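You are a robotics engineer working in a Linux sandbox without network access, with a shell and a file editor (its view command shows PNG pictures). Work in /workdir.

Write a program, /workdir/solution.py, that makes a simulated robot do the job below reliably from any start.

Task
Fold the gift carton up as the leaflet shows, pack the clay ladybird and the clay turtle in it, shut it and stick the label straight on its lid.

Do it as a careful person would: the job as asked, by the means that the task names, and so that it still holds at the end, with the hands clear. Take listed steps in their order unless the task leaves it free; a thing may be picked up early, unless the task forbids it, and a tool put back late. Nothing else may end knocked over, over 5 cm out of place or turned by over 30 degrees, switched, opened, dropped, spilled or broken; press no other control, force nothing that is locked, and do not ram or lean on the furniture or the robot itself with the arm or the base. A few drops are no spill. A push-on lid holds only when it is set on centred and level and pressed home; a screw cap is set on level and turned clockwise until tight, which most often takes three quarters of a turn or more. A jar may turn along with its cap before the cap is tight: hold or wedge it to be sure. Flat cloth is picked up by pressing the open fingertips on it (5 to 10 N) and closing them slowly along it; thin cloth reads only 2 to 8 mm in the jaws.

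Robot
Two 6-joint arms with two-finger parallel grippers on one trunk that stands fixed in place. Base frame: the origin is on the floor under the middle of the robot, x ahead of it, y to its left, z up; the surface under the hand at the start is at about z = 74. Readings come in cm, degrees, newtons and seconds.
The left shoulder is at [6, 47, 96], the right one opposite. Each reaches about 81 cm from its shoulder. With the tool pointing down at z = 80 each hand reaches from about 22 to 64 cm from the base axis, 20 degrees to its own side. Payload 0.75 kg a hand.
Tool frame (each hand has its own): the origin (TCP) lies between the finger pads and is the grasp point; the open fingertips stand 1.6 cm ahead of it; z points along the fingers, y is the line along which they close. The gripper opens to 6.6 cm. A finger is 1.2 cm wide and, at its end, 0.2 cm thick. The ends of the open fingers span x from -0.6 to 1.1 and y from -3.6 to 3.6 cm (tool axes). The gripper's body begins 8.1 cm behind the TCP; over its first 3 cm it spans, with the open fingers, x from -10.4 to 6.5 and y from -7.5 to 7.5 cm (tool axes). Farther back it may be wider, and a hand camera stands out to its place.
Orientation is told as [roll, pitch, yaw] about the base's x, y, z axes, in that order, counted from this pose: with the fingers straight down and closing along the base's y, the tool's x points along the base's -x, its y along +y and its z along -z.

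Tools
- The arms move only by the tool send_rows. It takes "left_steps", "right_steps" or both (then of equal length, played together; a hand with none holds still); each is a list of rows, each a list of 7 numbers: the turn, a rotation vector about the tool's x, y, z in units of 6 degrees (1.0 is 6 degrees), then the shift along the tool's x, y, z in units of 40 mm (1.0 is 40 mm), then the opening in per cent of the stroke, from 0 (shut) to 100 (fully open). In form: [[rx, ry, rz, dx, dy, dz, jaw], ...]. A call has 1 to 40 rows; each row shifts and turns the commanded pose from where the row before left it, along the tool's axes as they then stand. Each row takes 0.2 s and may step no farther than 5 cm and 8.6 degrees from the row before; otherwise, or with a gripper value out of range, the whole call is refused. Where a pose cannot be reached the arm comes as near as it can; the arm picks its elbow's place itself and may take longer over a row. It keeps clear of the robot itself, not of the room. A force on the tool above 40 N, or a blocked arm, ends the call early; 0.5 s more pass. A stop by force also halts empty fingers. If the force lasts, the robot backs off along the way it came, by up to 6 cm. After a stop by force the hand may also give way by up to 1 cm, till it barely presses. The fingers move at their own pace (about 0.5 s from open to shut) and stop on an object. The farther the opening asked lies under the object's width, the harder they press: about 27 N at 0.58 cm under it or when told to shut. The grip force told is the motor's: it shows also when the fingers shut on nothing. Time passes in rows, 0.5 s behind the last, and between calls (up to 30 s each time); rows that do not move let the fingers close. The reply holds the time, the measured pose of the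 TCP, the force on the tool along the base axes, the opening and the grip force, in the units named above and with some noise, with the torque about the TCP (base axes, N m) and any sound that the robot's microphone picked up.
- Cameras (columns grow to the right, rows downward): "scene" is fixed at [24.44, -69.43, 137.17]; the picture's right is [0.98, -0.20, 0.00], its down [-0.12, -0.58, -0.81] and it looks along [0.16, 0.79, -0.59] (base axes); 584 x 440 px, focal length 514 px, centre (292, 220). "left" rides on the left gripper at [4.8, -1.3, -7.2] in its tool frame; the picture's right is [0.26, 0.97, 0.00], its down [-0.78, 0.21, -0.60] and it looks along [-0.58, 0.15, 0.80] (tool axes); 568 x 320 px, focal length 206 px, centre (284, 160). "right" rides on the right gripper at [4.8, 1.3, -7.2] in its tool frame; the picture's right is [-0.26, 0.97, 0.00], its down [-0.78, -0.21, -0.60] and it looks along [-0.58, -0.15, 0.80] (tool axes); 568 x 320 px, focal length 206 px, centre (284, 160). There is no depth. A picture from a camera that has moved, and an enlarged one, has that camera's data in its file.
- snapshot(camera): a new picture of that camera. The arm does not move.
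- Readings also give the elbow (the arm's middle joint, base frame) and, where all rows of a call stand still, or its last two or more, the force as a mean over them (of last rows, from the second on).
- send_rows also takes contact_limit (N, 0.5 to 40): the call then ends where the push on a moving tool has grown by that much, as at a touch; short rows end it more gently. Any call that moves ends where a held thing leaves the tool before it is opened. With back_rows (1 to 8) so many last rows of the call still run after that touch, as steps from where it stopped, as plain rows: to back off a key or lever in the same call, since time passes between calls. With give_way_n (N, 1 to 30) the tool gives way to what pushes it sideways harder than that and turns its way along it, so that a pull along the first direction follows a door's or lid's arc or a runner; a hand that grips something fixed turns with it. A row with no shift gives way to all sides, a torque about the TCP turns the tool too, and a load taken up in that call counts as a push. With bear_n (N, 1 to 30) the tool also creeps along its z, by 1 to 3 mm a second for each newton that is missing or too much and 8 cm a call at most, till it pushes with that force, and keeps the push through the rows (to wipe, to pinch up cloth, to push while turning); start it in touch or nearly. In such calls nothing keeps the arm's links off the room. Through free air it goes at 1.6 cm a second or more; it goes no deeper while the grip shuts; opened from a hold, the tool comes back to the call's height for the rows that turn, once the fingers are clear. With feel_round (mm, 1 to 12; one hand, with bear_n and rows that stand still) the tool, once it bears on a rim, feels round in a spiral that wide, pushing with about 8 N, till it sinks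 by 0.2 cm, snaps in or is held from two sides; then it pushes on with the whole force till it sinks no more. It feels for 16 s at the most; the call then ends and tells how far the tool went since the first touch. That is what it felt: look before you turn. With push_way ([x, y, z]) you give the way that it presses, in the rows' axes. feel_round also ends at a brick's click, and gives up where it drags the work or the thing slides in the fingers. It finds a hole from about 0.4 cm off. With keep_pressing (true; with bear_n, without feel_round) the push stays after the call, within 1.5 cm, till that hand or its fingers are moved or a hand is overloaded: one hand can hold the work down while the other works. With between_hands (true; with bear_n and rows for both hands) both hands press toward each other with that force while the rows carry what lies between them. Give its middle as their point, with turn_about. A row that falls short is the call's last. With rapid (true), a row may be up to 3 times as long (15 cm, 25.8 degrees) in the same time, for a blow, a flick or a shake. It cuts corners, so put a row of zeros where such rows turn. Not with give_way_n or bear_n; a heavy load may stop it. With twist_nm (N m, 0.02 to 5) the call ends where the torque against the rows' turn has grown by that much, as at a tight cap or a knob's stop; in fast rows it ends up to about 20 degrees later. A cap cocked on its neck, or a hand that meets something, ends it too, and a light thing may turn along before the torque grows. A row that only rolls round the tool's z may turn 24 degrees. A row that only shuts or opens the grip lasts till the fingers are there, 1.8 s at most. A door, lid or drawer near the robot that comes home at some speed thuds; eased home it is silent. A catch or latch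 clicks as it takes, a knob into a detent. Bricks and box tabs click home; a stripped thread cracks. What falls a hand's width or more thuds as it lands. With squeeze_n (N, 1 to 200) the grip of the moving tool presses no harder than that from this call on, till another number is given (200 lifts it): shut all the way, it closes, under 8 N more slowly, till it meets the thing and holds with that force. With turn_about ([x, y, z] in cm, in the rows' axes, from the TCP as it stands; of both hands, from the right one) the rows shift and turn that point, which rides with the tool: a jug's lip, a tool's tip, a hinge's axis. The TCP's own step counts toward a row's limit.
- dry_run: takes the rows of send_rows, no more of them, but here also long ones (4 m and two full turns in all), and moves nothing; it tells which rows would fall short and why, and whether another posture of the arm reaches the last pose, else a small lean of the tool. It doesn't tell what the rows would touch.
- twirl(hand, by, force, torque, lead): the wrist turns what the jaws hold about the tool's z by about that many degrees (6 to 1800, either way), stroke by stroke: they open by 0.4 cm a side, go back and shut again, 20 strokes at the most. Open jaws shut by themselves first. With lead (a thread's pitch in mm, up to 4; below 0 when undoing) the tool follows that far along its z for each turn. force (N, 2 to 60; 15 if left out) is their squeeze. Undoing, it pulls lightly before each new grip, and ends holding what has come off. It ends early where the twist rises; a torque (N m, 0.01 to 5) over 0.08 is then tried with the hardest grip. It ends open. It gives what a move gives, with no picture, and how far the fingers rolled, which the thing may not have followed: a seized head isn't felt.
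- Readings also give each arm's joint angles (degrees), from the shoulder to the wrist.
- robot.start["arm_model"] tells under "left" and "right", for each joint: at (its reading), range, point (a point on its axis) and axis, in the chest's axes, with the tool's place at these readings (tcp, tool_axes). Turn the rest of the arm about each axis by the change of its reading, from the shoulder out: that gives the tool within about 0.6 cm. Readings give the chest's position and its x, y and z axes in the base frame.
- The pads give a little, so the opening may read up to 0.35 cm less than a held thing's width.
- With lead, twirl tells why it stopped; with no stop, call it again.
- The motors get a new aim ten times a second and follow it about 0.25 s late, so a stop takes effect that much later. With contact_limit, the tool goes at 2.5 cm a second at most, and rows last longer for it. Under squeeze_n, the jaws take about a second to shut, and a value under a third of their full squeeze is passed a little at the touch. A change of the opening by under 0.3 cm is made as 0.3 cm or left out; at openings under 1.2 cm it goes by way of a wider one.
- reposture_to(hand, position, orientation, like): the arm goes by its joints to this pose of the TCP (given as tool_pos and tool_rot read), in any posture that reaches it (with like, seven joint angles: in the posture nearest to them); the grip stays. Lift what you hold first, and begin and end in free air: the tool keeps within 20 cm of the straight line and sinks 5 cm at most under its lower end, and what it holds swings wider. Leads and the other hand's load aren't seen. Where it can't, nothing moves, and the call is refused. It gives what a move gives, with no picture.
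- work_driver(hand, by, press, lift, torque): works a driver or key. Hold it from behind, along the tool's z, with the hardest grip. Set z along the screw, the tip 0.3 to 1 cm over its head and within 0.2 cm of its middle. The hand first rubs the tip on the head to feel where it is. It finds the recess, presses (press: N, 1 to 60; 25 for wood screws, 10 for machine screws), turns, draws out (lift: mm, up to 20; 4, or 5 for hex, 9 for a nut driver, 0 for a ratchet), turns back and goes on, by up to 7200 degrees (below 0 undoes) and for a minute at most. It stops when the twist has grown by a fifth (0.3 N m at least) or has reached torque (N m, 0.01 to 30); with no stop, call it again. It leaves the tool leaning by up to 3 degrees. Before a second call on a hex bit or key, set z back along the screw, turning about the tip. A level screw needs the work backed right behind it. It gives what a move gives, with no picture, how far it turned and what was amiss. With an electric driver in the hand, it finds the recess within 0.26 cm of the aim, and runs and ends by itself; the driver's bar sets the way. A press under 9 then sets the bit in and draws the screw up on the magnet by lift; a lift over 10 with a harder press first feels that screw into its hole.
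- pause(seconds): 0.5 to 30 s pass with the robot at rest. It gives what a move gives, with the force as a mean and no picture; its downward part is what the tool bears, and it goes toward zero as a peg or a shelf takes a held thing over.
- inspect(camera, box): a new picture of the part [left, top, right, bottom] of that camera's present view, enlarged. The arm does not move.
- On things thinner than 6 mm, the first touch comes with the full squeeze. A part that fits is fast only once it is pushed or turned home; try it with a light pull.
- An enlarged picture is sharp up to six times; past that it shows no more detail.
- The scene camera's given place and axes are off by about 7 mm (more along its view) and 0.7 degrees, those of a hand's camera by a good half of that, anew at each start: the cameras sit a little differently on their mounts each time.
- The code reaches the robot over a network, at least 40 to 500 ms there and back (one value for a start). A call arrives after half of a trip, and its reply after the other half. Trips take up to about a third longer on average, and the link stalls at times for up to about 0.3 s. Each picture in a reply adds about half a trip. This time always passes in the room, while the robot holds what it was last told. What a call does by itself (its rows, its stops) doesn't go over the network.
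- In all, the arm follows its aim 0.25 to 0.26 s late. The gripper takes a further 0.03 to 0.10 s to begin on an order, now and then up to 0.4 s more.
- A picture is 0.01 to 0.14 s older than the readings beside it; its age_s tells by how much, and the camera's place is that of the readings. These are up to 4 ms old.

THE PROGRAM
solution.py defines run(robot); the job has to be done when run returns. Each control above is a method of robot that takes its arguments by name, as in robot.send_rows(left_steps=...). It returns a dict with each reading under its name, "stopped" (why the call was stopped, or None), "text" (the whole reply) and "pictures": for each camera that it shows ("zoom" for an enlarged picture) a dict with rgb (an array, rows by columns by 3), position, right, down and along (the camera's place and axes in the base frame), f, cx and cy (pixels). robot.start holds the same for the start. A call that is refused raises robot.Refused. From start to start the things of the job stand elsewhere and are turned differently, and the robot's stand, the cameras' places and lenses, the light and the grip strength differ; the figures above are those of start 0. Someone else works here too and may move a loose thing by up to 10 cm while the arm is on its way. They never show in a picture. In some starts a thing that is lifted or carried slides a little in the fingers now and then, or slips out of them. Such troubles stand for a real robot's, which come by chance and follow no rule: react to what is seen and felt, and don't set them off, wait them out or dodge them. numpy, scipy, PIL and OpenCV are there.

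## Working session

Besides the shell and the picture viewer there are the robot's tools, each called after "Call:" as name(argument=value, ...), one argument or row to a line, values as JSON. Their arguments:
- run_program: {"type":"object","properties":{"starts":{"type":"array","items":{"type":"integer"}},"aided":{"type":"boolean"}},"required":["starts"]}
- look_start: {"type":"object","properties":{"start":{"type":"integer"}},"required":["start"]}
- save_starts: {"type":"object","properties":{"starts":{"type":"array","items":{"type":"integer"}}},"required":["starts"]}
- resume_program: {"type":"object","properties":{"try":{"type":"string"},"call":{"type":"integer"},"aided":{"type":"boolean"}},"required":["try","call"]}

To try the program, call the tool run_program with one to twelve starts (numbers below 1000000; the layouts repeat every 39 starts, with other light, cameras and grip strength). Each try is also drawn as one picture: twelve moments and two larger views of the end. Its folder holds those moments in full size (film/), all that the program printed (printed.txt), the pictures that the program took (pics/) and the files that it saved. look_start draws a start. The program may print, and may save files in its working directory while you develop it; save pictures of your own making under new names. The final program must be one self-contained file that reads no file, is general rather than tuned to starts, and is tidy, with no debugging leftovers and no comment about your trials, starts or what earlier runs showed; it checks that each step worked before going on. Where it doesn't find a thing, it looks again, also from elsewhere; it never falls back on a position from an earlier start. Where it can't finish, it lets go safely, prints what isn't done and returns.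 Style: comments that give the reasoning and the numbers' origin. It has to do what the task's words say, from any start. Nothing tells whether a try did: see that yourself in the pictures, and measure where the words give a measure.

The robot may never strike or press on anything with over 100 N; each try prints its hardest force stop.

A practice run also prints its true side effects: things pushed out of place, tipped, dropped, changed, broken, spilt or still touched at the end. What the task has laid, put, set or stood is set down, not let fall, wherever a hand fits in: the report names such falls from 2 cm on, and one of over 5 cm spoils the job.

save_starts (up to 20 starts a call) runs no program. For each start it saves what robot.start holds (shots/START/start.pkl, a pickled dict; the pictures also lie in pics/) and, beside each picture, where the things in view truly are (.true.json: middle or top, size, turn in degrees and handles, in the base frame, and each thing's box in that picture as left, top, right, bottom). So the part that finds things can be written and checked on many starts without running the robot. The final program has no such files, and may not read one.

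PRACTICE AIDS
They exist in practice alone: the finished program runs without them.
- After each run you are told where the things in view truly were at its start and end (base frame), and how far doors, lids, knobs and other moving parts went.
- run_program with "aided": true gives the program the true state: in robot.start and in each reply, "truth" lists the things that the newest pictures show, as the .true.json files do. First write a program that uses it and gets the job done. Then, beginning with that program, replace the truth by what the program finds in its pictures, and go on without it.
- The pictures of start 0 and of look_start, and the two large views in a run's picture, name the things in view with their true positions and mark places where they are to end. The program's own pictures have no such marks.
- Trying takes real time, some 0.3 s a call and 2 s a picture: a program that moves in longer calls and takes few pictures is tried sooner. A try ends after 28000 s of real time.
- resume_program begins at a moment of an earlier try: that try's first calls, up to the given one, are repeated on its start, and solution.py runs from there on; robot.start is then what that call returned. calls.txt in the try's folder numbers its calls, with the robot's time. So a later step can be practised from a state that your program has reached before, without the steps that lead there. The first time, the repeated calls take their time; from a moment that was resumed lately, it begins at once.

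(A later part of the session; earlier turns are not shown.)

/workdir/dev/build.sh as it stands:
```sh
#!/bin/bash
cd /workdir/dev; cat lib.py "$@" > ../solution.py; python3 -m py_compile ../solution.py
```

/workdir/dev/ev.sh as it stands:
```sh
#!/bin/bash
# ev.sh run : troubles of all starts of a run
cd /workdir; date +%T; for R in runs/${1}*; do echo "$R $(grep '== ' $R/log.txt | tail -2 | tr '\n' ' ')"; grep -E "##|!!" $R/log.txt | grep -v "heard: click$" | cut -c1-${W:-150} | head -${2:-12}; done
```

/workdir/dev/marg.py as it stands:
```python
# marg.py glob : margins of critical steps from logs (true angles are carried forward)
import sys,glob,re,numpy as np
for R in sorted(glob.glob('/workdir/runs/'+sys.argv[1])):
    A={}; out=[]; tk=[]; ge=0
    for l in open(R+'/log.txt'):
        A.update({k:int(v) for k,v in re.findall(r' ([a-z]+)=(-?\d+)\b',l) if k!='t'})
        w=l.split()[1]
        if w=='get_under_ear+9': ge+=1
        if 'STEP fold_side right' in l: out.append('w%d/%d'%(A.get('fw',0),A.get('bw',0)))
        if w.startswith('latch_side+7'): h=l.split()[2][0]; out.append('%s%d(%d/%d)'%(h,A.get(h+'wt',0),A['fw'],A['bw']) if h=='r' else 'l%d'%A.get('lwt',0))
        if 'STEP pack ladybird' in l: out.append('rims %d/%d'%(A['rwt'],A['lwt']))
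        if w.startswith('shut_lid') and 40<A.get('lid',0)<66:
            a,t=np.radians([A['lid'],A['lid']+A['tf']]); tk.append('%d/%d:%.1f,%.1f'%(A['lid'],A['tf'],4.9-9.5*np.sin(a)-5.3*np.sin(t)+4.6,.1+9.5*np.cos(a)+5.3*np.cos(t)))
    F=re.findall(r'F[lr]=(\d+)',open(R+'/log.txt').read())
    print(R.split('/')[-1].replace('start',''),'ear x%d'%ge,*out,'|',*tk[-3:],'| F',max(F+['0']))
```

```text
start 56: the program ran to its end; ended at 912 s after 357 calls; force stops 0; side effects: none; picture: runs/072_start56/film.png
truly, at the start (base frame, cm): gift carton middle [34.0, 13.0, 74.7], turned -90.0 degrees; clay ladybird middle [54.4, 37.9, 75.5], turned -155.0 degrees; gift carton inside top [34.4, 13.0, 74.9], turned -90.0 degrees; clay turtle middle [51.2, 29.2, 75.5], turned -142.0 degrees; label middle [44.5, -19.0, 82.1], turned -90.0 degrees; gift carton right wall top middle [34.0, -1.6, 74.7], turned to -0.0 degrees (shut 90.0, open 0.0); gift carton right outer wall middle [34.0, 1.7, 74.7], turned to 0.0 degrees (shut 90.0, open 0.0); gift carton right inner wall middle [34.0, -4.8, 74.7], turned to -0.0 degrees (shut 90.0, open 0.0); gift carton right back ear middle [41.7, 2.9, 74.7], turned to 0.0 degrees (shut 90.0, open 0.0); gift carton right front ear middle [26.3, 2.9, 74.7], turned to -0.0 degrees (shut 90.0, open 0.0); gift carton right lid wing middle [49.5, 3.7, 74.7], turned to 0.0 degrees (shut 90.0, open 0.0); gift carton back wall middle [41.9, 13.0, 74.7], turned to -0.0 degrees (shut 90.0, open 0.0); blue craft board middle [41.5, 13.0, 74.3], turned -90.0 degrees; gift carton front wall middle [26.2, 13.0, 74.7], turned to 0.0 degrees (shut 90.0, open 0.0); gift carton lid middle [49.5, 13.0, 74.7], turned to -0.0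 degrees (shut 90.0, open 0.0); label feeder middle [49.1, -19.0, 78.3], turned -90.0 degrees
truly, at the end (base frame, cm): gift carton inside top [38.6, 12.7, 74.9], turned -78.0 degrees; label middle [38.5, 11.0, 80.6], turned -79.0 degrees; gift carton lid middle [38.2, 12.7, 80.4], turned to 91.5 degrees (shut 90.0, open 0.0); gift carton left wall top middle [36.5, 20.5, 80.6], turned to 94.2 degrees (shut 90.0, open 0.0); gift carton right wall top middle [39.8, 4.8, 80.6], turned to 93.7 degrees (shut 90.0, open 0.0); gift carton back wall middle [42.9, 13.6, 77.7], turned to 91.3 degrees (shut 90.0, open 0.0); gift carton left lid wing middle [36.9, 19.4, 78.3], turned to 100.7 degrees (shut 90.0, open 0.0); gift carton right lid wing middle [39.7, 6.0, 78.3], turned to 100.3 degrees (shut 90.0, open 0.0); gift carton front wall middle [33.3, 11.7, 77.7], turned to 89.1 degrees (shut 90.0, open 0.0); gift carton left inner wall middle [36.6, 20.1, 77.7], turned to 85.1 degrees (shut 90.0, open 0.0); gift carton right inner wall middle [39.7, 5.2, 77.7], turned to 85.6 degrees (shut 90.0, open 0.0); gift carton left outer wall middle [36.5, 20.8, 77.7], turned to 89.6 degrees (shut 90.0, open 0.0); gift carton right outer wall middle [39.9, 4.5, 77.7], turned to 89.6 degrees (shut 90.0, open 0.0); blue craft board middle [41.4, 13.0, 74.3], turned -90.0 degrees; label feeder middle [49.1, -19.0, 78.3], turned -90.0 degrees; leaflet middle [76.4, 18.6, 87.3], turned -93.0 degrees
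truly, parts that move: gift carton right wall top turns from 90 (shut) to 0 (open) degrees: -0 at the start, -0 to 95.7 on the way, 93.7 at the end; gift carton right outer wall turns from 90 (shut) to 0 (open) degrees: 0 at the start, -5.2 to 90.5 on the way, 89.6 at the end; gift carton right inner wall turns from 90 (shut) to 0 (open) degrees: -0 at the start, -0 to 109.5 on the way, 85.6 at the end; gift carton right back ear turns from 90 (shut) to 0 (open) degrees: 0 at the start, -1.4 to 172 on the way, 90 at the end; gift carton right front ear turns from 90 (shut) to 0 (open) degrees: -0 at the start, -1.3 to 172 on the way, 90 at the end; gift carton right lid wing turns from 90 (shut) to 0 (open) degrees: 0 at the start, -5 to 172 on the way, 100.3 at the end; gift carton back wall turns from 90 (shut) to 0 (open) degrees: -0 at the start, -0 to 136.3 on the way, 91.3 at the end; gift carton front wall turns from 90 (shut) to 0 (open) degrees: 0 at the start, 0 to 140.5 on the way, 89.1 at the end
Done.

start 57: the program ran to its end; ended at 936 s after 357 calls; force stops 1, the hardest at 40 N; side effects: none; picture: runs/072_start57/film.png
truly, at the start (base frame, cm): gift carton middle [38.9, -0.4, 74.7], turned -90.0 degrees; clay ladybird middle [48.5, 20.2, 75.5], turned 30.0 degrees; gift carton inside top [39.3, -0.4, 74.9], turned -90.0 degrees; clay turtle middle [52.1, 38.0, 75.5], turned 23.0 degrees; label middle [49.6, -32.4, 82.1], turned -90.0 degrees; gift carton left inner wall middle [38.9, 17.4, 74.7], turned to -0.0 degrees (shut 90.0, open 0.0); gift carton left wall top middle [38.9, 14.2, 74.7], turned to -0.0 degrees (shut 90.0, open 0.0); gift carton left outer wall middle [38.9, 10.9, 74.7], turned to 0.0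 degrees (shut 90.0, open 0.0); gift carton left back ear middle [46.6, 9.7, 74.7], turned to 0.0 degrees (shut 90.0, open 0.0); gift carton left front ear middle [31.2, 9.7, 74.7], turned to -0.0 degrees (shut 90.0, open 0.0); gift carton left lid wing middle [54.4, 9.0, 74.7], turned to 0.0 degrees (shut 90.0, open 0.0); gift carton right front ear middle [31.3, -10.6, 74.7], turned to -0.0 degrees (shut 90.0, open 0.0); gift carton front wall middle [31.1, -0.4, 74.7], turned to 0.0 degrees (shut 90.0, open 0.0); gift carton right outer wall middle [39.0, -11.7, 74.7], turned to 0.0 degrees (shut 90.0, open 0.0); gift carton right wall top middle [39.0, -15.0, 74.7], turned to -0.0 degrees (shut 90.0, open 0.0); gift carton back wall middle [46.8, -0.4, 74.7], turned to -0.0 degrees (shut 90.0, open 0.0)
truly, at the end (base frame, cm): gift carton inside top [39.0, 5.8, 74.9], turned -79.0 degrees; label middle [38.9, 3.8, 80.6], turned -80.0 degrees; gift carton lid middle [38.6, 5.7, 80.4], turned to 91.5 degrees (shut 90.0, open 0.0); gift carton right wall top middle [40.2, -2.2, 80.6], turned to 93.9 degrees (shut 90.0, open 0.0); gift carton left wall top middle [37.1, 13.6, 80.6], turned to 93.8 degrees (shut 90.0, open 0.0); gift carton back wall middle [43.4, 6.6, 77.7], turned to 91.3 degrees (shut 90.0, open 0.0); gift carton right lid wing middle [40.1, -1.0, 78.3], turned to 100.7 degrees (shut 90.0, open 0.0); gift carton tuck flap middle [34.1, 4.8, 77.6], turned to 88.1 degrees (shut 90.0, open 0.0); gift carton front wall middle [33.8, 4.7, 77.7], turned to 89.2 degrees (shut 90.0, open 0.0); gift carton right inner wall middle [40.1, -1.8, 77.7], turned to 85.4 degrees (shut 90.0, open 0.0); gift carton left inner wall middle [37.2, 13.2, 77.7],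 turned to 85.5 degrees (shut 90.0, open 0.0); gift carton right outer wall middle [40.2, -2.5, 77.7], turned to 89.6 degrees (shut 90.0, open 0.0); blue craft board middle [46.4, -0.3, 74.3], turned -90.0 degrees; label feeder middle [54.1, -32.3, 78.3], turned -90.0 degrees; leaflet middle [82.5, 1.0, 87.3], turned -89.0 degrees
truly, parts that move: gift carton left inner wall turns from 90 (shut) to 0 (open) degrees: -0 at the start, -0 to 109.8 on the way, 85.5 at the end; gift carton left wall top turns from 90 (shut) to 0 (open) degrees: -0 at the start, -0.1 to 98.8 on the way, 93.8 at the end; gift carton left outer wall turns from 90 (shut) to 0 (open) degrees: 0 at the start, -1.3 to 90.5 on the way, 89.5 at the end; gift carton left back ear turns from 90 (shut) to 0 (open) degrees: 0 at the start, -1.4 to 172 on the way, 89.4 at the end; gift carton left front ear turns from 90 (shut) to 0 (open) degrees: -0 at the start, -8.9 to 172 on the way, 89.4 at the end; gift carton left lid wing turns from 90 (shut) to 0 (open) degrees: 0 at the start, -5.9 to 172 on the way, 101.2 at the end; gift carton right front ear turns from 90 (shut) to 0 (open) degrees: -0 at the start, -1.3 to 172 on the way, 89.9 at the end; gift carton front wall turns from 90 (shut) to 0 (open) degrees: 0 at the start, 0 to 140.8 on the way, 89.2 at the end
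Done.

start 59: the program ran to its end; ended at 934 s after 376 calls; force stops 0; side effects: none; picture: runs/072_start59/film.png
truly, at the start (base frame, cm): gift carton middle [34.0, 13.0, 74.7], turned -90.0 degrees; clay ladybird middle [51.7, 43.1, 75.5], turned 138.0 degrees; gift carton inside top [34.4, 13.0, 74.9], turned -90.0 degrees; clay turtle middle [37.5, 51.5, 75.5], turned 102.0 degrees; label middle [44.5, -19.0, 82.1], turned -90.0 degrees; gift carton right front ear middle [26.3, 2.9, 74.7], turned to -0.0 degrees (shut 90.0, open 0.0); gift carton right outer wall middle [34.0, 1.7, 74.7], turned to 0.0 degrees (shut 90.0, open 0.0); gift carton right wall top middle [34.0, -1.6, 74.7], turned to -0.0 degrees (shut 90.0, open 0.0); gift carton right inner wall middle [34.0, -4.8, 74.7], turned to -0.0 degrees (shut 90.0, open 0.0); gift carton front wall middle [26.2, 13.0, 74.7], turned to 0.0 degrees (shut 90.0, open 0.0); gift carton right back ear middle [41.7, 2.9, 74.7], turned to 0.0 degrees (shut 90.0, open 0.0); gift carton back wall middle [41.9, 13.0, 74.7], turned to -0.0 degrees (shut 90.0, open 0.0); blue craft board middle [41.5, 13.0, 74.3], turned -90.0 degrees; gift carton left front ear middle [26.3, 23.1, 74.7], turned to -0.0 degrees (shut 90.0, open 0.0); gift carton right lid wing middle [49.5, 3.7, 74.7], turned to 0.0 degrees (shut 90.0, open 0.0); gift carton left outer wall middle [34.0, 24.3, 74.7], turned to 0.0 degrees (shut 90.0, open 0.0)
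truly, at the end (base frame, cm): label middle [39.0, 10.5, 80.6], turned -81.0 degrees; gift carton lid middle [38.9, 12.7, 80.4], turned to 91.5 degrees (shut 90.0, open 0.0); gift carton right wall top middle [40.1, 4.8, 80.6], turned to 93.9 degrees (shut 90.0, open 0.0); gift carton left wall top middle [37.6, 20.6, 80.7], turned to 89.1 degrees (shut 90.0, open 0.0); gift carton back wall middle [43.7, 13.4, 77.7], turned to 91.3 degrees (shut 90.0, open 0.0); gift carton right lid wing middle [40.1, 6.0, 78.3], turned to 100.7 degrees (shut 90.0, open 0.0); gift carton tuck flap middle [34.3, 11.9, 77.6], turned to 88.1 degrees (shut 90.0, open 0.0); gift carton front wall middle [34.0, 11.9, 77.7], turned to 89.1 degrees (shut 90.0, open 0.0); gift carton right inner wall middle [40.1, 5.1, 77.7], turned to 85.4 degrees (shut 90.0, open 0.0); gift carton right outer wall middle [40.2, 4.4, 77.7], turned to 89.6 degrees (shut 90.0, open 0.0); gift carton left inner wall middle [37.7, 20.2, 77.8], turned to 90.2 degrees (shut 90.0, open 0.0); gift carton left outer wall middle [37.6, 20.9, 77.7], turned to 89.5 degrees (shut 90.0, open 0.0); blue craft board middle [41.4, 13.0, 74.3], turned -90.0 degrees; label feeder middle [49.0, -19.0, 78.3], turned -90.0 degrees; leaflet middle [76.0, 20.5, 87.3], turned -93.0 degrees
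truly, parts that move: gift carton right front ear turns from 90 (shut) to 0 (open) degrees: -0 at the start, -1.2 to 172 on the way, 89.9 at the end; gift carton right outer wall turns from 90 (shut) to 0 (open) degrees: 0 at the start, -5.8 to 90.6 on the way, 89.6 at the end; gift carton right wall top turns from 90 (shut) to 0 (open) degrees: -0 at the start, -0 to 95.6 on the way, 93.9 at the end; gift carton right inner wall turns from 90 (shut) to 0 (open) degrees: -0 at the start, -0 to 110.3 on the way, 85.4 at the end; gift carton front wall turns from 90 (shut) to 0 (open) degrees: 0 at the start, 0 to 140.2 on the way, 89.1 at the end; gift carton right back ear turns from 90 (shut) to 0 (open) degrees: 0 at the start, 0 to 172 on the way, 90 at the end; gift carton back wall turns from 90 (shut) to 0 (open) degrees: -0 at the start, -0 to 135 on the way, 91.3 at the end; gift carton left front ear turns from 90 (shut) to 0 (open) degrees: -0 at the start, -7.6 to 172 on the way, 89.4 at the end
Done.
```

```bash
cd /workdir; dev/ev.sh 072 2>&1 | tail -80; python3 dev/marg.py '072*' | tail -40
```

```text
04:53:27
runs/072_start34 370 == STEP check_label t=917 04:48:47 379 == END t=938 04:49:03 
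189 !! stopped in row 3 (left hand): the held thing left the tool; the commanded pose is now the measured one
215 !! stopped in row 6 (left hand): the held thing left the tool; the commanded pose is now the measured one
217 ## Upset put_in+11 stopped in row 6 (left hand): the held thing left the tool; the commanded pose is now the measured one
runs/072_start35 351 == STEP check_label t=956 04:49:58 360 == END t=980 04:50:14 
298 !! stopped in row 4 (left hand): the held thing left the tool; the commanded pose is now the measured one
305 !! stopped in row 2 (left hand): the held thing left the tool; the commanded pose is now the measured one
runs/072_start36 344 == STEP check_label t=897 04:48:36 353 == END t=919 04:48:53 
183 !! stopped in row 10 (left hand): the held thing left the tool; the commanded pose is now the measured one
runs/072_start37 349 == STEP check_label t=877 04:48:16 358 == END t=898 04:48:32 
280 !! stopped in row 9 (right hand): the held thing left the tool; the commanded pose is now the measured one
301 !! stopped in row 4 (left hand): the held thing left the tool; the commanded pose is now the measured one
309 !! stopped in row 3 (left hand): the held thing left the tool; the commanded pose is now the measured one
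runs/072_start38 356 == STEP check_label t=955 04:49:16 365 == END t=978 04:49:32 
runs/072_start40 341 == STEP check_label t=874 04:48:17 350 == END t=896 04:48:32 
182 !! stopped in row 4 (left hand): the held thing left the tool; the commanded pose is now the measured one
183 !! REFUSED reposture_to it found no way there; nothing moved
184 !! REFUSED reposture_to it found no way there; nothing moved
runs/072_start48 362 == STEP check_label t=903 04:49:06 371 == END t=924 04:49:21 
49 ## Upset pick_up+7 the turtle was moved
198 !! stopped in row 10 (left hand): the held thing left the tool; the commanded pose is now the measured one
runs/072_start50 378 == STEP check_label t=916 04:48:49 387 == END t=938 04:49:04 
192 !! stopped in row 7 (left hand): the held thing left the tool; the commanded pose is now the measured one
196 !! stopped in row 3 (left hand): the held thing left the tool; the commanded pose is now the measured one
240 ## Upset pick_up+12 the jaws missed the turtle
311 !! stopped in row 9 (right hand): the held thing left the tool; the commanded pose is now the measured one
339 !! stopped in row 2 (left hand): the held thing left the tool; the commanded pose is now the measured one
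runs/072_start52 360 == STEP check_label t=917 04:49:00 369 == END t=938 04:49:16 
318 !! stopped in row 3 (left hand): the held thing left the tool; the commanded pose is now the measured one
runs/072_start56 348 == STEP check_label t=890 04:48:41 357 == END t=912 04:48:57 
runs/072_start57 348 == STEP check_label t=913 04:48:48 357 == END t=936 04:49:04 
97 !! stopped in row 1 (right hand): the force on the tool passed its limit at 40 N (the readings are from after the stop); the commanded pose is now 
304 !! stopped in row 3 (left hand): the held thing left the tool; the commanded pose is now the measured one
runs/072_start59 367 == STEP check_label t=913 04:47:51 376 == END t=934 04:48:06 
229 ## Upset pick_up+12 the jaws missed the turtle
072_34 ear x2 w83/80 r75(83/83) l81 rims 87/94 | | F 33
072_35 ear x3 w84/79 r78(84/84) l80 rims 93/95 | | F 30
072_36 ear x2 w84/79 r76(84/83) l80 rims 93/94 | | F 31
072_37 ear x2 w84/79 r79(84/84) l80 rims 93/95 | | F 32
072_38 ear x2 w83/80 r80(83/84) l77 rims 93/89 | | F 33
072_40 ear x2 w83/79 r79(83/88) l81 rims 95/95 | | F 31
072_48 ear x2 w84/80 r78(84/86) l80 rims 93/95 | | F 32
072_50 ear x3 w83/79 r79(83/83) l81 rims 95/94 | | F 33
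072_52 ear x2 w83/74 r76(83/90) l79 rims 94/95 | | F 33
072_56 ear x2 w84/79 r77(84/90) l80 rims 93/95 | | F 32
072_57 ear x2 w84/79 r77(84/89) l81 rims 92/95 | | F 32
072_59 ear x2 w84/78 r77(84/89) l80 rims 93/87 | | F 32
```

```bash
cd /workdir/src; wc -l *.py; cat final.sh; cat build.sh; cat core.py
```

```text
    15 air.py
   138 animals.py
   155 bench.py
    84 carton.py
   432 core.py
   122 dbg.py
    94 dry.py
     8 ed.py
     3 env.py
   182 eyes.py
   402 fold.py
    74 geo.py
   298 lid.py
   280 see.py
  2287 total
#!/bin/bash
cd /workdir/src; cat core.py see.py $(cat parts.txt) > ../solution.py; python3 -m py_compile ../solution.py
#!/bin/bash
# build.sh [python line]  e.g. build.sh "DBG.resume=('053_start3',120); DBG.stop='fold_sides'"
cd /workdir/src; (cat core.py see.py $(cat parts.txt) dbg.py; echo "$1") > ../solution.py; python3 -m py_compile ../solution.py
import re
from contextlib import suppress
from functools import partial

import cv2
import numpy as np
from scipy import ndimage
from scipy.optimize import least_squares
from scipy.spatial.transform import Rotation

# Lengths are in cm and angles in degrees throughout.
HANDS = ("left", "right")
SIDE = {"left": 1.0, "right": -1.0}
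OTHER = {"left": "right", "right": "left"}


class Failed(Exception):
    """A step did not work and there is no safe way to go on with it."""


class Upset(Exception):
    """A move was stopped or a thing left the fingers; the step is worth another try after a fresh look."""


def vec(*numbers):
    return np.array(numbers, float)


def unit(v):
    return v / np.linalg.norm(v)


def cos(angle):
    return np.cos(np.radians(angle))


def sin(angle):
    return np.sin(np.radians(angle))


def atan2(y, x):
    return np.degrees(np.arctan2(y, x))


def acos(value):
    return np.degrees(np.arccos(np.clip(value, -1, 1)))


def rot_x(a):
    return np.array([[1, 0, 0], [0, cos(a), -sin(a)], [0, sin(a), cos(a)]])


def rot_y(a):
    return np.array([[cos(a), 0, sin(a)], [0, 1, 0], [-sin(a), 0, cos(a)]])


def rot_z(a):
    return np.array([[cos(a), -sin(a), 0], [sin(a), cos(a), 0], [0, 0, 1]])


def rot_vec(v):
    return Rotation.from_rotvec(v, degrees=True).as_matrix()


def turn_of(R):
    return Rotation.from_matrix(R).as_rotvec(degrees=True)


UP = vec(0, 0, 1)

# ---------------------------------------------------------------------------------------------
# The arms
# ---------------------------------------------------------------------------------------------

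FINGERS_DOWN = np.diag([-1.0, 1.0, -1.0])
# Link lengths as robot.start["arm_model"] gives them.
UPPER_ARM = vec(5.955, 0, 30.0)
FOREARM = 30.0
WRIST_TO_TCP = 19.97
# The middle of the fingers' 1 cm wide end in the tool frame. All poses below are poses of this point.
TIP = vec(0.3, 0, 1.6)
# The joints' ranges, less what their commands may lead by.
LOWEST, HIGHEST = vec(-170, -100, 15, -168, -102, -170), vec(170, 68.5, 174, 168, 123, 170)
STROKE = 6.6
ROW_TIME = 0.2
# How far each joint stays behind its command through friction, as its readings show in free air; at shoulder
# and elbow it grows with each cm of the lever that the arm's weight has, and so does their sag.
DEAD_BAND = vec(0.11, 0.14, 0.20, 0.18, 0.18, 0.20)
DEAD_BAND_PER_CM = vec(0, 0.017, 0.007, 0, 0, 0)
SAG_PER_CM = vec(0, 0.028, 0.014, 0, 0, 0)
# The joints' stiffness in N m per radian. The waist and the rolling joints are by far the softest, so a plain
# command into a thing makes the fingers skid sideways; a push is therefore worked out joint by joint.
STIFFNESS = vec(43, 265, 227, 10, 37, 10)


def aim(heading, lean, roll=0.0):
    """Fingers leaning from straight down towards a heading; at roll 0 the jaws close level."""
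    return rot_z(heading) @ rot_y(-lean) @ rot_z(roll) @ FINGERS_DOWN


class Pose:
    """Where the fingertips are, how the tool is turned, how far the jaws are open, and the push (N) they give."""

    def __init__(self, p, R, gap=0.0, push=(0, 0, 0)):
        self.p, self.R, self.gap, self.push = np.array(p, float), R, gap, np.array(push, float)

    def shifted(self, by):
        return Pose(self.p + by, self.R, self.gap)

    def opened(self, gap):
        return Pose(self.p, self.R, gap)

    def towards(self, other, part):
        return Pose(self.p + part * (other.p - self.p), self.R @ rot_vec(part * turn_of(self.R.T @ other.R)),
                    self.gap + part * (other.gap - self.gap), self.push + part * (other.push - self.push))

    def least_rows_to(self, other):
        """A row may go 5 cm and 8.6 degrees."""
        return 1 + int(max(np.linalg.norm(other.p - self.p) / 4.8, np.linalg.norm(turn_of(self.R.T @ other.R)) / 8.4))

    def rows_to(self, other, speed):
        """Rows for an even pace; a sideways newton winds the command up by about 1 cm and 2 degrees. The jaws are
        a row or two out of step with the arm, so they go slowly, or a single fingertip would leave its line."""
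        push = np.linalg.norm((other.push - self.push) * vec(1, 1, 0.25))
        return int(np.ceil(max(np.linalg.norm(other.p - self.p) / (speed * ROW_TIME),
                               (np.linalg.norm(turn_of(self.R.T @ other.R)) + 2.5 * push) / 6.0,
                               abs(other.gap - self.gap) / 0.5, 1) - 0.05))


class Arm:
    """One arm: its kinematics, the errors of its readings, and the command that it was last given."""

    def __init__(self, name, start):
        self.name = name
        self.shoulder = vec(*start["chest position"]) + vec(*start["arm_model"][name]["point"][1])
        p, R = self.tcp_read(start)
        camera = Camera(start["pictures"][name])
        self.mount = R.T @ (camera.p - p), R.T @ camera.R
        # Joint zeros (6), shift and turn of the camera's mount (6), shift and turn of the shoulder (6).
        self.errors = np.zeros(18)
        self.command = Pose(p, R, STROKE)
        self.joints = self.joints_read(start)
        self.gap = STROKE
        self.push = np.zeros(3)
        self.sense = np.zeros(6)
        # For each joint: how much of the usual friction and sag it has, and a steady miss; and their covariance.
        self.habits = np.tile(vec(1, 1, 0), (6, 1))
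        self.doubts = np.tile(np.diag(vec(0.25, 0.3, 0.12) ** 2), (6, 1, 1))
        self.lead = np.zeros(6)
        self.rest = None  # while the hand carries a thing: a pose in which that stands on the board
        self.balance = np.ones(3, np.float32)  # undoes the camera's colour cast

    def tcp_read(self, reply):
        turn = Rotation.from_euler("xyz", reply[self.name + "_tool_rot"], degrees=True).as_matrix()
        return vec(*reply[self.name + "_tool_pos"]), turn @ FINGERS_DOWN

    def joints_read(self, reply):
        """Taken from the pose, which is read more finely than the joints are."""
        return self.inverse(*self.tcp_read(reply), reply[self.name + "_joint angles"][5] < 0)

    def forward(self, q):
        upper = rot_z(q[0]) @ rot_y(q[1])
        fore = upper @ rot_y(q[2])
        R = fore @ rot_z(q[3]) @ rot_y(q[4]) @ rot_z(q[5])
        return self.shoulder + upper @ UPPER_ARM + FOREARM * fore[:, 2] + WRIST_TO_TCP * R[:, 2], R

    def wind_up(self, q, push):
        """How far each joint must be commanded past its place for the fingertips to give this push."""
        upper = rot_z(q[0]) @ rot_y(q[1])
        fore = upper @ rot_y(q[2])
        elbow = self.shoulder + upper @ UPPER_ARM
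        wrist = elbow + FOREARM * fore[:, 2]
        p, R = self.forward(q)
        axes = np.array([UP, upper[:, 1], upper[:, 1], fore[:, 2], (fore @ rot_z(q[3]))[:, 1], R[:, 2]])
        levers = (p + R @ TIP - np.array([self.shoulder, self.shoulder, elbow, wrist, wrist, wrist])) / 100
        return np.degrees(np.cross(axes, levers) @ push / STIFFNESS)

    def inverse(self, p, R, cocked):
        """The elbow-up posture. The wrist bends down as at the start, or is cocked up for a hand that lies flat."""
        wrist = p - WRIST_TO_TCP * R[:, 2] - self.shoulder
        far, upper, crank = np.linalg.norm(wrist), np.linalg.norm(UPPER_ARM), atan2(UPPER_ARM[0], UPPER_ARM[2])
        waist = atan2(wrist[1], wrist[0])
        shoulder = acos(wrist[2] / far) - acos((upper ** 2 + far ** 2 - FOREARM ** 2) / (2 * upper * far)) - crank
        elbow = acos((far ** 2 - upper ** 2 - FOREARM ** 2) / (2 * upper * FOREARM)) + crank
        M = (rot_z(waist) @ rot_y(shoulder + elbow)).T @ R
        s = -1 if cocked else 1
        # A roll just past half a turn is counted on the side from which each hand comes to it in this job.
        seam = {"left": 154, "right": 195}[self.name]
        roll = (atan2(s * M[2, 1], -s * M[2, 0]) + seam) % 360 - seam
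        return vec(waist, shoulder, elbow, atan2(s * M[1, 2], s * M[0, 2]), s * acos(M[2, 2]), roll)

    def tcp_true(self, q, errors=None):
        e = self.errors if errors is None else errors
        p, R = self.forward(q + e[:6])
        tilt = rot_vec(e[15:])
        return self.shoulder + tilt @ (p - self.shoulder) + e[12:15], tilt @ R

    def pose_at(self, q, gap, push=(0, 0, 0)):
        p, R = self.tcp_true(q)
        return Pose(p + R @ TIP, R, gap, push)

    def joints_for(self, pose, cocked=None):
        """The joint readings at which the fingertips truly have this pose; the wrist stays as it is unless told."""
        cocked = self.joints[4] < 0 if cocked is None else cocked
        tilt = rot_vec(self.errors[15:])
        p = self.shoulder + tilt.T @ (pose.p - pose.R @ TIP - self.errors[12:15] - self.shoulder)
        return self.inverse(p, tilt.T @ pose.R, cocked) - self.errors[:6]

    def way_along(self, poses):
        """A roll that runs out of its range waits at its end rather than jump to the other one."""
        joints = np.degrees(np.unwrap(np.radians([self.joints, *map(self.joints_for, poses)]), axis=0))
        return [(q, pose.gap, pose.push) for q, pose in zip(joints[1:], poses)]

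    def joints_of_picture(self, camera):
        R = camera.R @ self.mount[1].T
        return self.inverse(camera.p - R @ self.mount[0], R, self.joints[4] < 0)

    def camera_at(self, q, errors=None):
        e = self.errors if errors is None else errors
        p, R = self.tcp_true(q, e)
        return p + R @ (self.mount[0] + e[6:9]), R @ rot_vec(e[9:12]) @ self.mount[1]

    def heading_to(self, p):
        return atan2(p[1] - self.shoulder[1], p[0] - self.shoulder[0])

    def reaches(self, pose, cocked=None):
        """Within the joints' ranges, and clear of the stretched elbow and the straight wrist."""
        q = self.joints_for(pose, cocked)
        return np.all((LOWEST < q) & (q < HIGHEST)) and q[2] > 25 and abs(q[4]) > 10

    def parked(self, end):
        """Joints with the arm drawn up and the wrist nearly straight, its rolls half way to those of the end."""
        rolls = (self.joints + end) / 2
        return vec(-30 * SIDE[self.name], -10, 115, rolls[3], 14 * np.sign(self.joints[4]), rolls[5])

    @property
    def goal(self):
        return self.pose_at(self.joints, self.gap, self.push)

    def lag_terms(self):
        """For each joint, what friction, sag and a steady miss would each ask to be added to its command."""
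        q = self.joints
        fore, hand = FOREARM * sin(q[1] + q[2]), WRIST_TO_TCP * (rot_z(-q[0]) @ self.forward(q)[1])[0, 2]
        levers = vec(0, (rot_y(q[1]) @ UPPER_ARM)[0] + 0.7 * fore + 0.2 * hand, fore + 0.3 * hand, 0, 0, 0)
        return np.c_[(DEAD_BAND + DEAD_BAND_PER_CM * abs(levers)) * self.sense, -SAG_PER_CM * levers, np.ones(6)]

    def forget_place(self):
        """The steady miss belongs to a posture; after a long way it is as unknown as at first."""
        self.habits[:, 2] = self.doubts[:, 2, :] = self.doubts[:, :, 2] = 0
        self.doubts += np.diag(vec(0.04, 0.03, 0.15) ** 2)

    def learn(self, reply):
        """At rest in free air: a Kalman step on the habits, where a joint's rest scatters by 0.12 degrees."""
        misses = np.clip(self.joints - self.joints_read(reply), -1.5, 1.5)
        for terms, needed, habit, doubt in zip(self.lag_terms(), self.lead + misses, self.habits, self.doubts):
            gain = doubt @ terms / (terms @ doubt @ terms + 0.12 ** 2)
            habit += gain * (needed - terms @ habit)
            doubt -= 0.8 * np.outer(gain, terms @ doubt)
        return misses

    def command_for(self, q, gap, push):
        """Takes the next goal. Each joint is led by its dead band in the sense that it moves, and held up."""
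        q = np.clip(q, LOWEST, HIGHEST)
        self.sense = np.clip(self.sense + (q - self.joints) / 0.08, -1, 1)
        self.joints, self.gap, self.push = q, gap, push
        self.lead = (self.lag_terms() * self.habits).sum(1)
        return Pose(*self.forward(np.clip(q + self.lead + self.wind_up(q, push), LOWEST - 1, HIGHEST + 1)), gap)

    def row_to(self, command):
        last, self.command = self.command, command
        row = [*(turn_of(last.R.T @ command.R) / 6), *(last.R.T @ (command.p - last.p) / 4),
               np.clip(100 * command.gap / STROKE, 0, 100)]
        return [float(number) for number in row]

    def stay(self, reply):
        """Gives up the goal and takes the place where the arm is instead."""
        self.joints, self.sense, self.push = self.joints_read(reply), np.zeros(6), np.zeros(3)


class Hands:
    """Moves both arms in true coordinates and takes pictures whose camera places are corrected."""

    def __init__(self, robot):
        self.robot = robot
        self.reply = robot.start
        self.arms = {name: Arm(name, robot.start) for name in HANDS}
        self.clicks = 0

    def pin_commands(self):
        """Rows count from the last command, which is only roughly known at the start and after a stop."""
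        for hand, arm in self.arms.items():
            held_up = arm.joints_read(self.reply) + (arm.lag_terms() * arm.habits)[:, 1:].sum(1)
            try:
                self.reposture(hand, held_up)
            except self.robot.Refused:
                arm.command = Pose(*arm.forward(held_up), arm.gap)

    def call(self, control, **arguments):
        reply = getattr(self.robot, control)(**arguments)
        if "left_tool_pos" in reply:
            self.reply = reply
        self.clicks += reply["text"].count("click")
        return reply

    def goal(self, hand):
        return self.arms[hand].goal

    def pose(self, hand):
        arm = self.arms[hand]
        return arm.pose_at(arm.joints_read(self.reply), self.reply[hand + "_finger_gap"])

    def lag(self, hand):
        """How far the fingertips are held off their goal: the arm is soft, so this is our sense of touch."""
        return self.pose(hand).p - self.goal(hand).p

    def play(self, ways, hold=0, **options):
        """Plays lists of (joints, gap, push) for the hands together; a hand with no list keeps its goal."""
        count = max(len(way) for way in ways.values()) + hold
        ways = {hand: ways.get(hand, [(arm.joints, arm.gap, arm.push)]) for hand, arm in self.arms.items()}
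        done, restarts = 0, 0
        while done < count:
            rows, marks = {hand: [] for hand in HANDS}, []
            while done < count and len(marks) < 34:
                commands = {hand: self.arms[hand].command_for(*way[min(done, len(way) - 1)])
                            for hand, way in ways.items()}
                parts = max(self.arms[hand].command.least_rows_to(commands[hand]) for hand in HANDS)
                for left in range(parts, 0, -1):
                    marks.append(done)
                    for hand, arm in self.arms.items():
                        rows[hand].append(arm.row_to(arm.command.towards(commands[hand], 1 / left)))
                done += 1
            reply = self.call("send_rows", left_steps=rows["left"], right_steps=rows["right"], **options)
            stop = reply["stopped"] or ("out of reach" if "out of reach" in reply["text"] else "")
            if not stop:
                continue
            self.pin_commands()
            # Card that slides between the closing jaws, as it should in a pinch, is also told as lost.
            lost = re.search(r"row (\d+) \((left|right) hand\): the held thing left", reply["text"])
            if lost and not self.arms[lost[2]].rest and restarts < 4:
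                done, restarts = marks[min(int(lost[1]), len(marks)) - 1], restarts + 1
                continue
            for arm in self.arms.values():
                arm.stay(reply)
            raise Upset(stop)

    def move(self, paths, speed=8.0, **options):
        """Straight lines through the poses {hand: pose or list}; the hands pass their n-th poses together."""
        paths = {hand: path if isinstance(path, list) else [path] for hand, path in paths.items()}
        here = {hand: self.goal(hand) for hand in paths}
        lines = {hand: [] for hand in paths}
        for index in range(max(len(path) for path in paths.values())):
            there = {hand: path[min(index, len(path) - 1)] for hand, path in paths.items()}
            count = max(here[hand].rows_to(there[hand], speed) for hand in paths)
            for hand in paths:
                lines[hand] += [here[hand].towards(there[hand], (k + 1) / count) for k in range(count)]
            here = there
        self.play({hand: self.arms[hand].way_along(line) for hand, line in lines.items()}, **options)

    def jaws(self, hand, gap, squeeze=200):
        """Opens or shuts one hand on the spot; returns the opening that it came to."""
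        arm = self.arms[hand]
        arm.gap = arm.command.gap = gap
        self.call("send_rows", squeeze_n=squeeze, **{hand + "_steps": [arm.row_to(arm.command)] * 2})
        return self.reply[hand + "_finger_gap"]

    def turn_joints(self, ends, gaps, speed=20.0, **options):
        count = 1.0
        for hand, end in ends.items():
            arm = self.arms[hand]
            marks = [arm.forward(arm.joints + part * (end - arm.joints)) for part in np.linspace(0, 1, 13)]
            for (p, R), (next_p, next_R) in zip(marks, marks[1:]):
                count = max(count, 12 * np.linalg.norm(next_p - p) / (speed * ROW_TIME),
                            12 * np.linalg.norm(turn_of(R.T @ next_R)) / 6.2)
        parts = np.linspace(0, 1, int(np.ceil(count)) + 1)[1:]
        ways = {}
        for hand, end in ends.items():
            q, gap = self.arms[hand].joints, self.arms[hand].gap
            ways[hand] = [(q + part * (end - q), gap + part * (gaps[hand] - gap), np.zeros(3)) for part in parts]
        self.play(ways, **options)

    def swing(self, poses, speed=20.0, cocked=()):
        """Through free air by the joints, so that a wrist never turns the short way into its end stop."""
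        ends = {hand: self.arms[hand].joints_for(pose, hand in cocked) for hand, pose in poses.items()}
        gaps = {hand: pose.gap for hand, pose in poses.items()}
        # Rows cannot take a wrist through its straight posture; that is done high up, by a short reposture.
        flips = {hand: self.arms[hand].parked(end) for hand, end in ends.items()
                 if end[4] * self.arms[hand].joints[4] < 0}
        if flips:
            self.turn_joints(flips, gaps, speed)
        for hand, q in flips.items():
            self.arms[hand].joints = q * vec(1, 1, 1, 1, -1, 1)
            self.reposture(hand, self.arms[hand].joints)
        self.turn_joints(ends, gaps, speed, hold=3)
        for hand in poses:
            self.arms[hand].forget_place()
            self.arms[hand].learn(self.reply)

    def reposture(self, hand, q):
        arm = self.arms[hand]
        p, R = arm.forward(q)
        mirror = -SIDE[hand]  # the left arm reads its waist and rolls the other way round
        like = [mirror * q[0], q[1], 0.0, q[2], mirror * q[3], q[4], mirror * q[5]]
        self.call("reposture_to", hand=hand, position=p.tolist(), like=[float(angle) for angle in like],
                  orientation=Rotation.from_matrix(R @ FINGERS_DOWN).as_euler("xyz", degrees=True).tolist())
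        arm.command = Pose(p, R, arm.gap)

    def settle(self, poses, within=0.2):
        """A move in free air, then a nudge for each joint that misses, till the fingertips are on their goal."""
        self.move(poses, hold=2)
        for _ in range(3):
            off = [hand for hand in poses if np.linalg.norm(self.lag(hand)) > within]
            if not off:
                return
            for hand in off:
                arm = self.arms[hand]
                misses = arm.learn(self.reply)
                arm.sense = np.where(abs(misses) > 0.08, np.sign(misses), arm.sense)
            self.move({hand: self.goal(hand) for hand in off}, hold=1)

    def look(self, name, box=None):
        if box is None:
            camera = Camera(self.call("snapshot", camera=name)["pictures"][name])
        else:
            camera = Camera(self.call("inspect", camera=name, box=[int(b) for b in box])["pictures"]["zoom"])
        if name in self.arms:
            arm = self.arms[name]
            camera.joints = arm.joints_of_picture(camera)
            camera.p, camera.R = arm.camera_at(camera.joints)
            camera.rgb = camera.rgb * arm.balance
            camera.hidden = camera.mask(finger_hulls(self.pose(name)))
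        return camera
```

```bash
cd /workdir; sed -n 88,104p runs/072_start57/log.txt | cut -c1-330; echo; grep -n "40 N" runs/06[4-9]*/log.txt runs/07*/log.txt | cut -c1-200
```

```text
115 fold_ear+16 r[-4.6 -8.5 2.3|0.3 -0.3 -0.4|g5.54] rfe=88
116 fold_ear+17 r[-4.6 -5.7 2.2|0.2 -0.1 -0.2|g0.92] fw=88 rfe=166
117 crease_flat+2 r[-4.7 -5.8 2.2|0.2 -0.2 -0.2|g0.53] rfe=172
119 fold_ear+20 r[-3.5 -7.2 2.2|-0.3 0.1 -0.3|g3.43] fw=85 rfe=111
120 fold_ear+21 r[-4.6 -11.5 7.8|0.0 -0.0 -0.3|g4.92] fw=84 rfe=101
121 fold_ear+14 r[7.5 -13.9 9.4|-0.1 -0.1 -0.1|g0.00] 
122 fold_ear+15 r[7.6 -12.7 4.7|0.0 -0.0 0.0|g0.00] 
123 fold_ear+16 r[5.5 -8.6 2.8|0.4 -0.4 -0.1|g5.54] bw=81 rbe=86
124 fold_ear+17 r[5.1 -5.8 2.4|0.1 -0.2 0.0|g0.92] rbe=168
125 crease_flat+2 r[5.1 -5.8 2.4|0.1 -0.2 0.0|g0.55] bw=85 rbe=172 rlw=-3
127 fold_ear+20 r[3.6 -7.2 2.1|0.1 0.1 -0.3|g3.13] bw=90 rbe=111 rlw=1
128 fold_ear+21 r[4.9 -11.4 8.0|0.1 0.1 -0.3|g4.92] bw=79 rbe=101
129 let_go+9 l[-0.2 5.5 15.0|0.1 -0.0 0.1|g0.00] 
130 let_go+9 r[4.6 -19.5 22.1|-0.0 -0.0 -0.4|g6.60] 
130 == STEP fold_side right t=363 04:34:48
131 survey+4 r[12.6 -20.8 41.3|0.4 0.1 0.0|g6.60] 
133 survey+4 l[1.3 18.4 21.7|0.1 0.0 -0.0|g6.58] r[-1.3 -18.4 21.8|-0.1 -0.0 0.1|g6.60] 

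runs/066_start39/log.txt:199:238 !! stopped in row 16 (right hand): the force on the tool passed its limit at 40 N (the readings are from after the stop); the commanded pose is now the measured one
runs/066_start39/log.txt:201:240 ## Upset force_side+21 stopped in row 16 (right hand): the force on the tool passed its limit at 40 N (the readings are from after the stop); the commanded pose is now
runs/066_start39/log.txt:220:260 !! stopped in row 11 (left hand): the force on the tool passed its limit at 40 N (the readings are from after the stop); the commanded pose is now the measured one
runs/066_start39/log.txt:221:262 ## Upset drag+10 stopped in row 11 (left hand): the force on the tool passed its limit at 40 N (the readings are from after the stop); the commanded pose is now the me
runs/066_start39/log.txt:224:263 ## Failed attempt+8 stopped in row 11 (left hand): the force on the tool passed its limit at 40 N (the readings are from after the stop); the commanded pose is now the
runs/067_start6/log.txt:175:212 !! stopped in row 8 (right hand): the force on the tool passed its limit at 40 N (the readings are from after the stop) (hand on the other arm); the commanded pose is n
runs/067_start6/log.txt:178:214 ## Upset roll_side+28 stopped in row 8 (right hand): the force on the tool passed its limit at 40 N (the readings are from after the stop) (hand on the other arm); the 
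runs/072_start57/log.txt:73:97 !! stopped in row 1 (right hand): the force on the tool passed its limit at 40 N (the readings are from after the stop); the commanded pose is now the measured one
```

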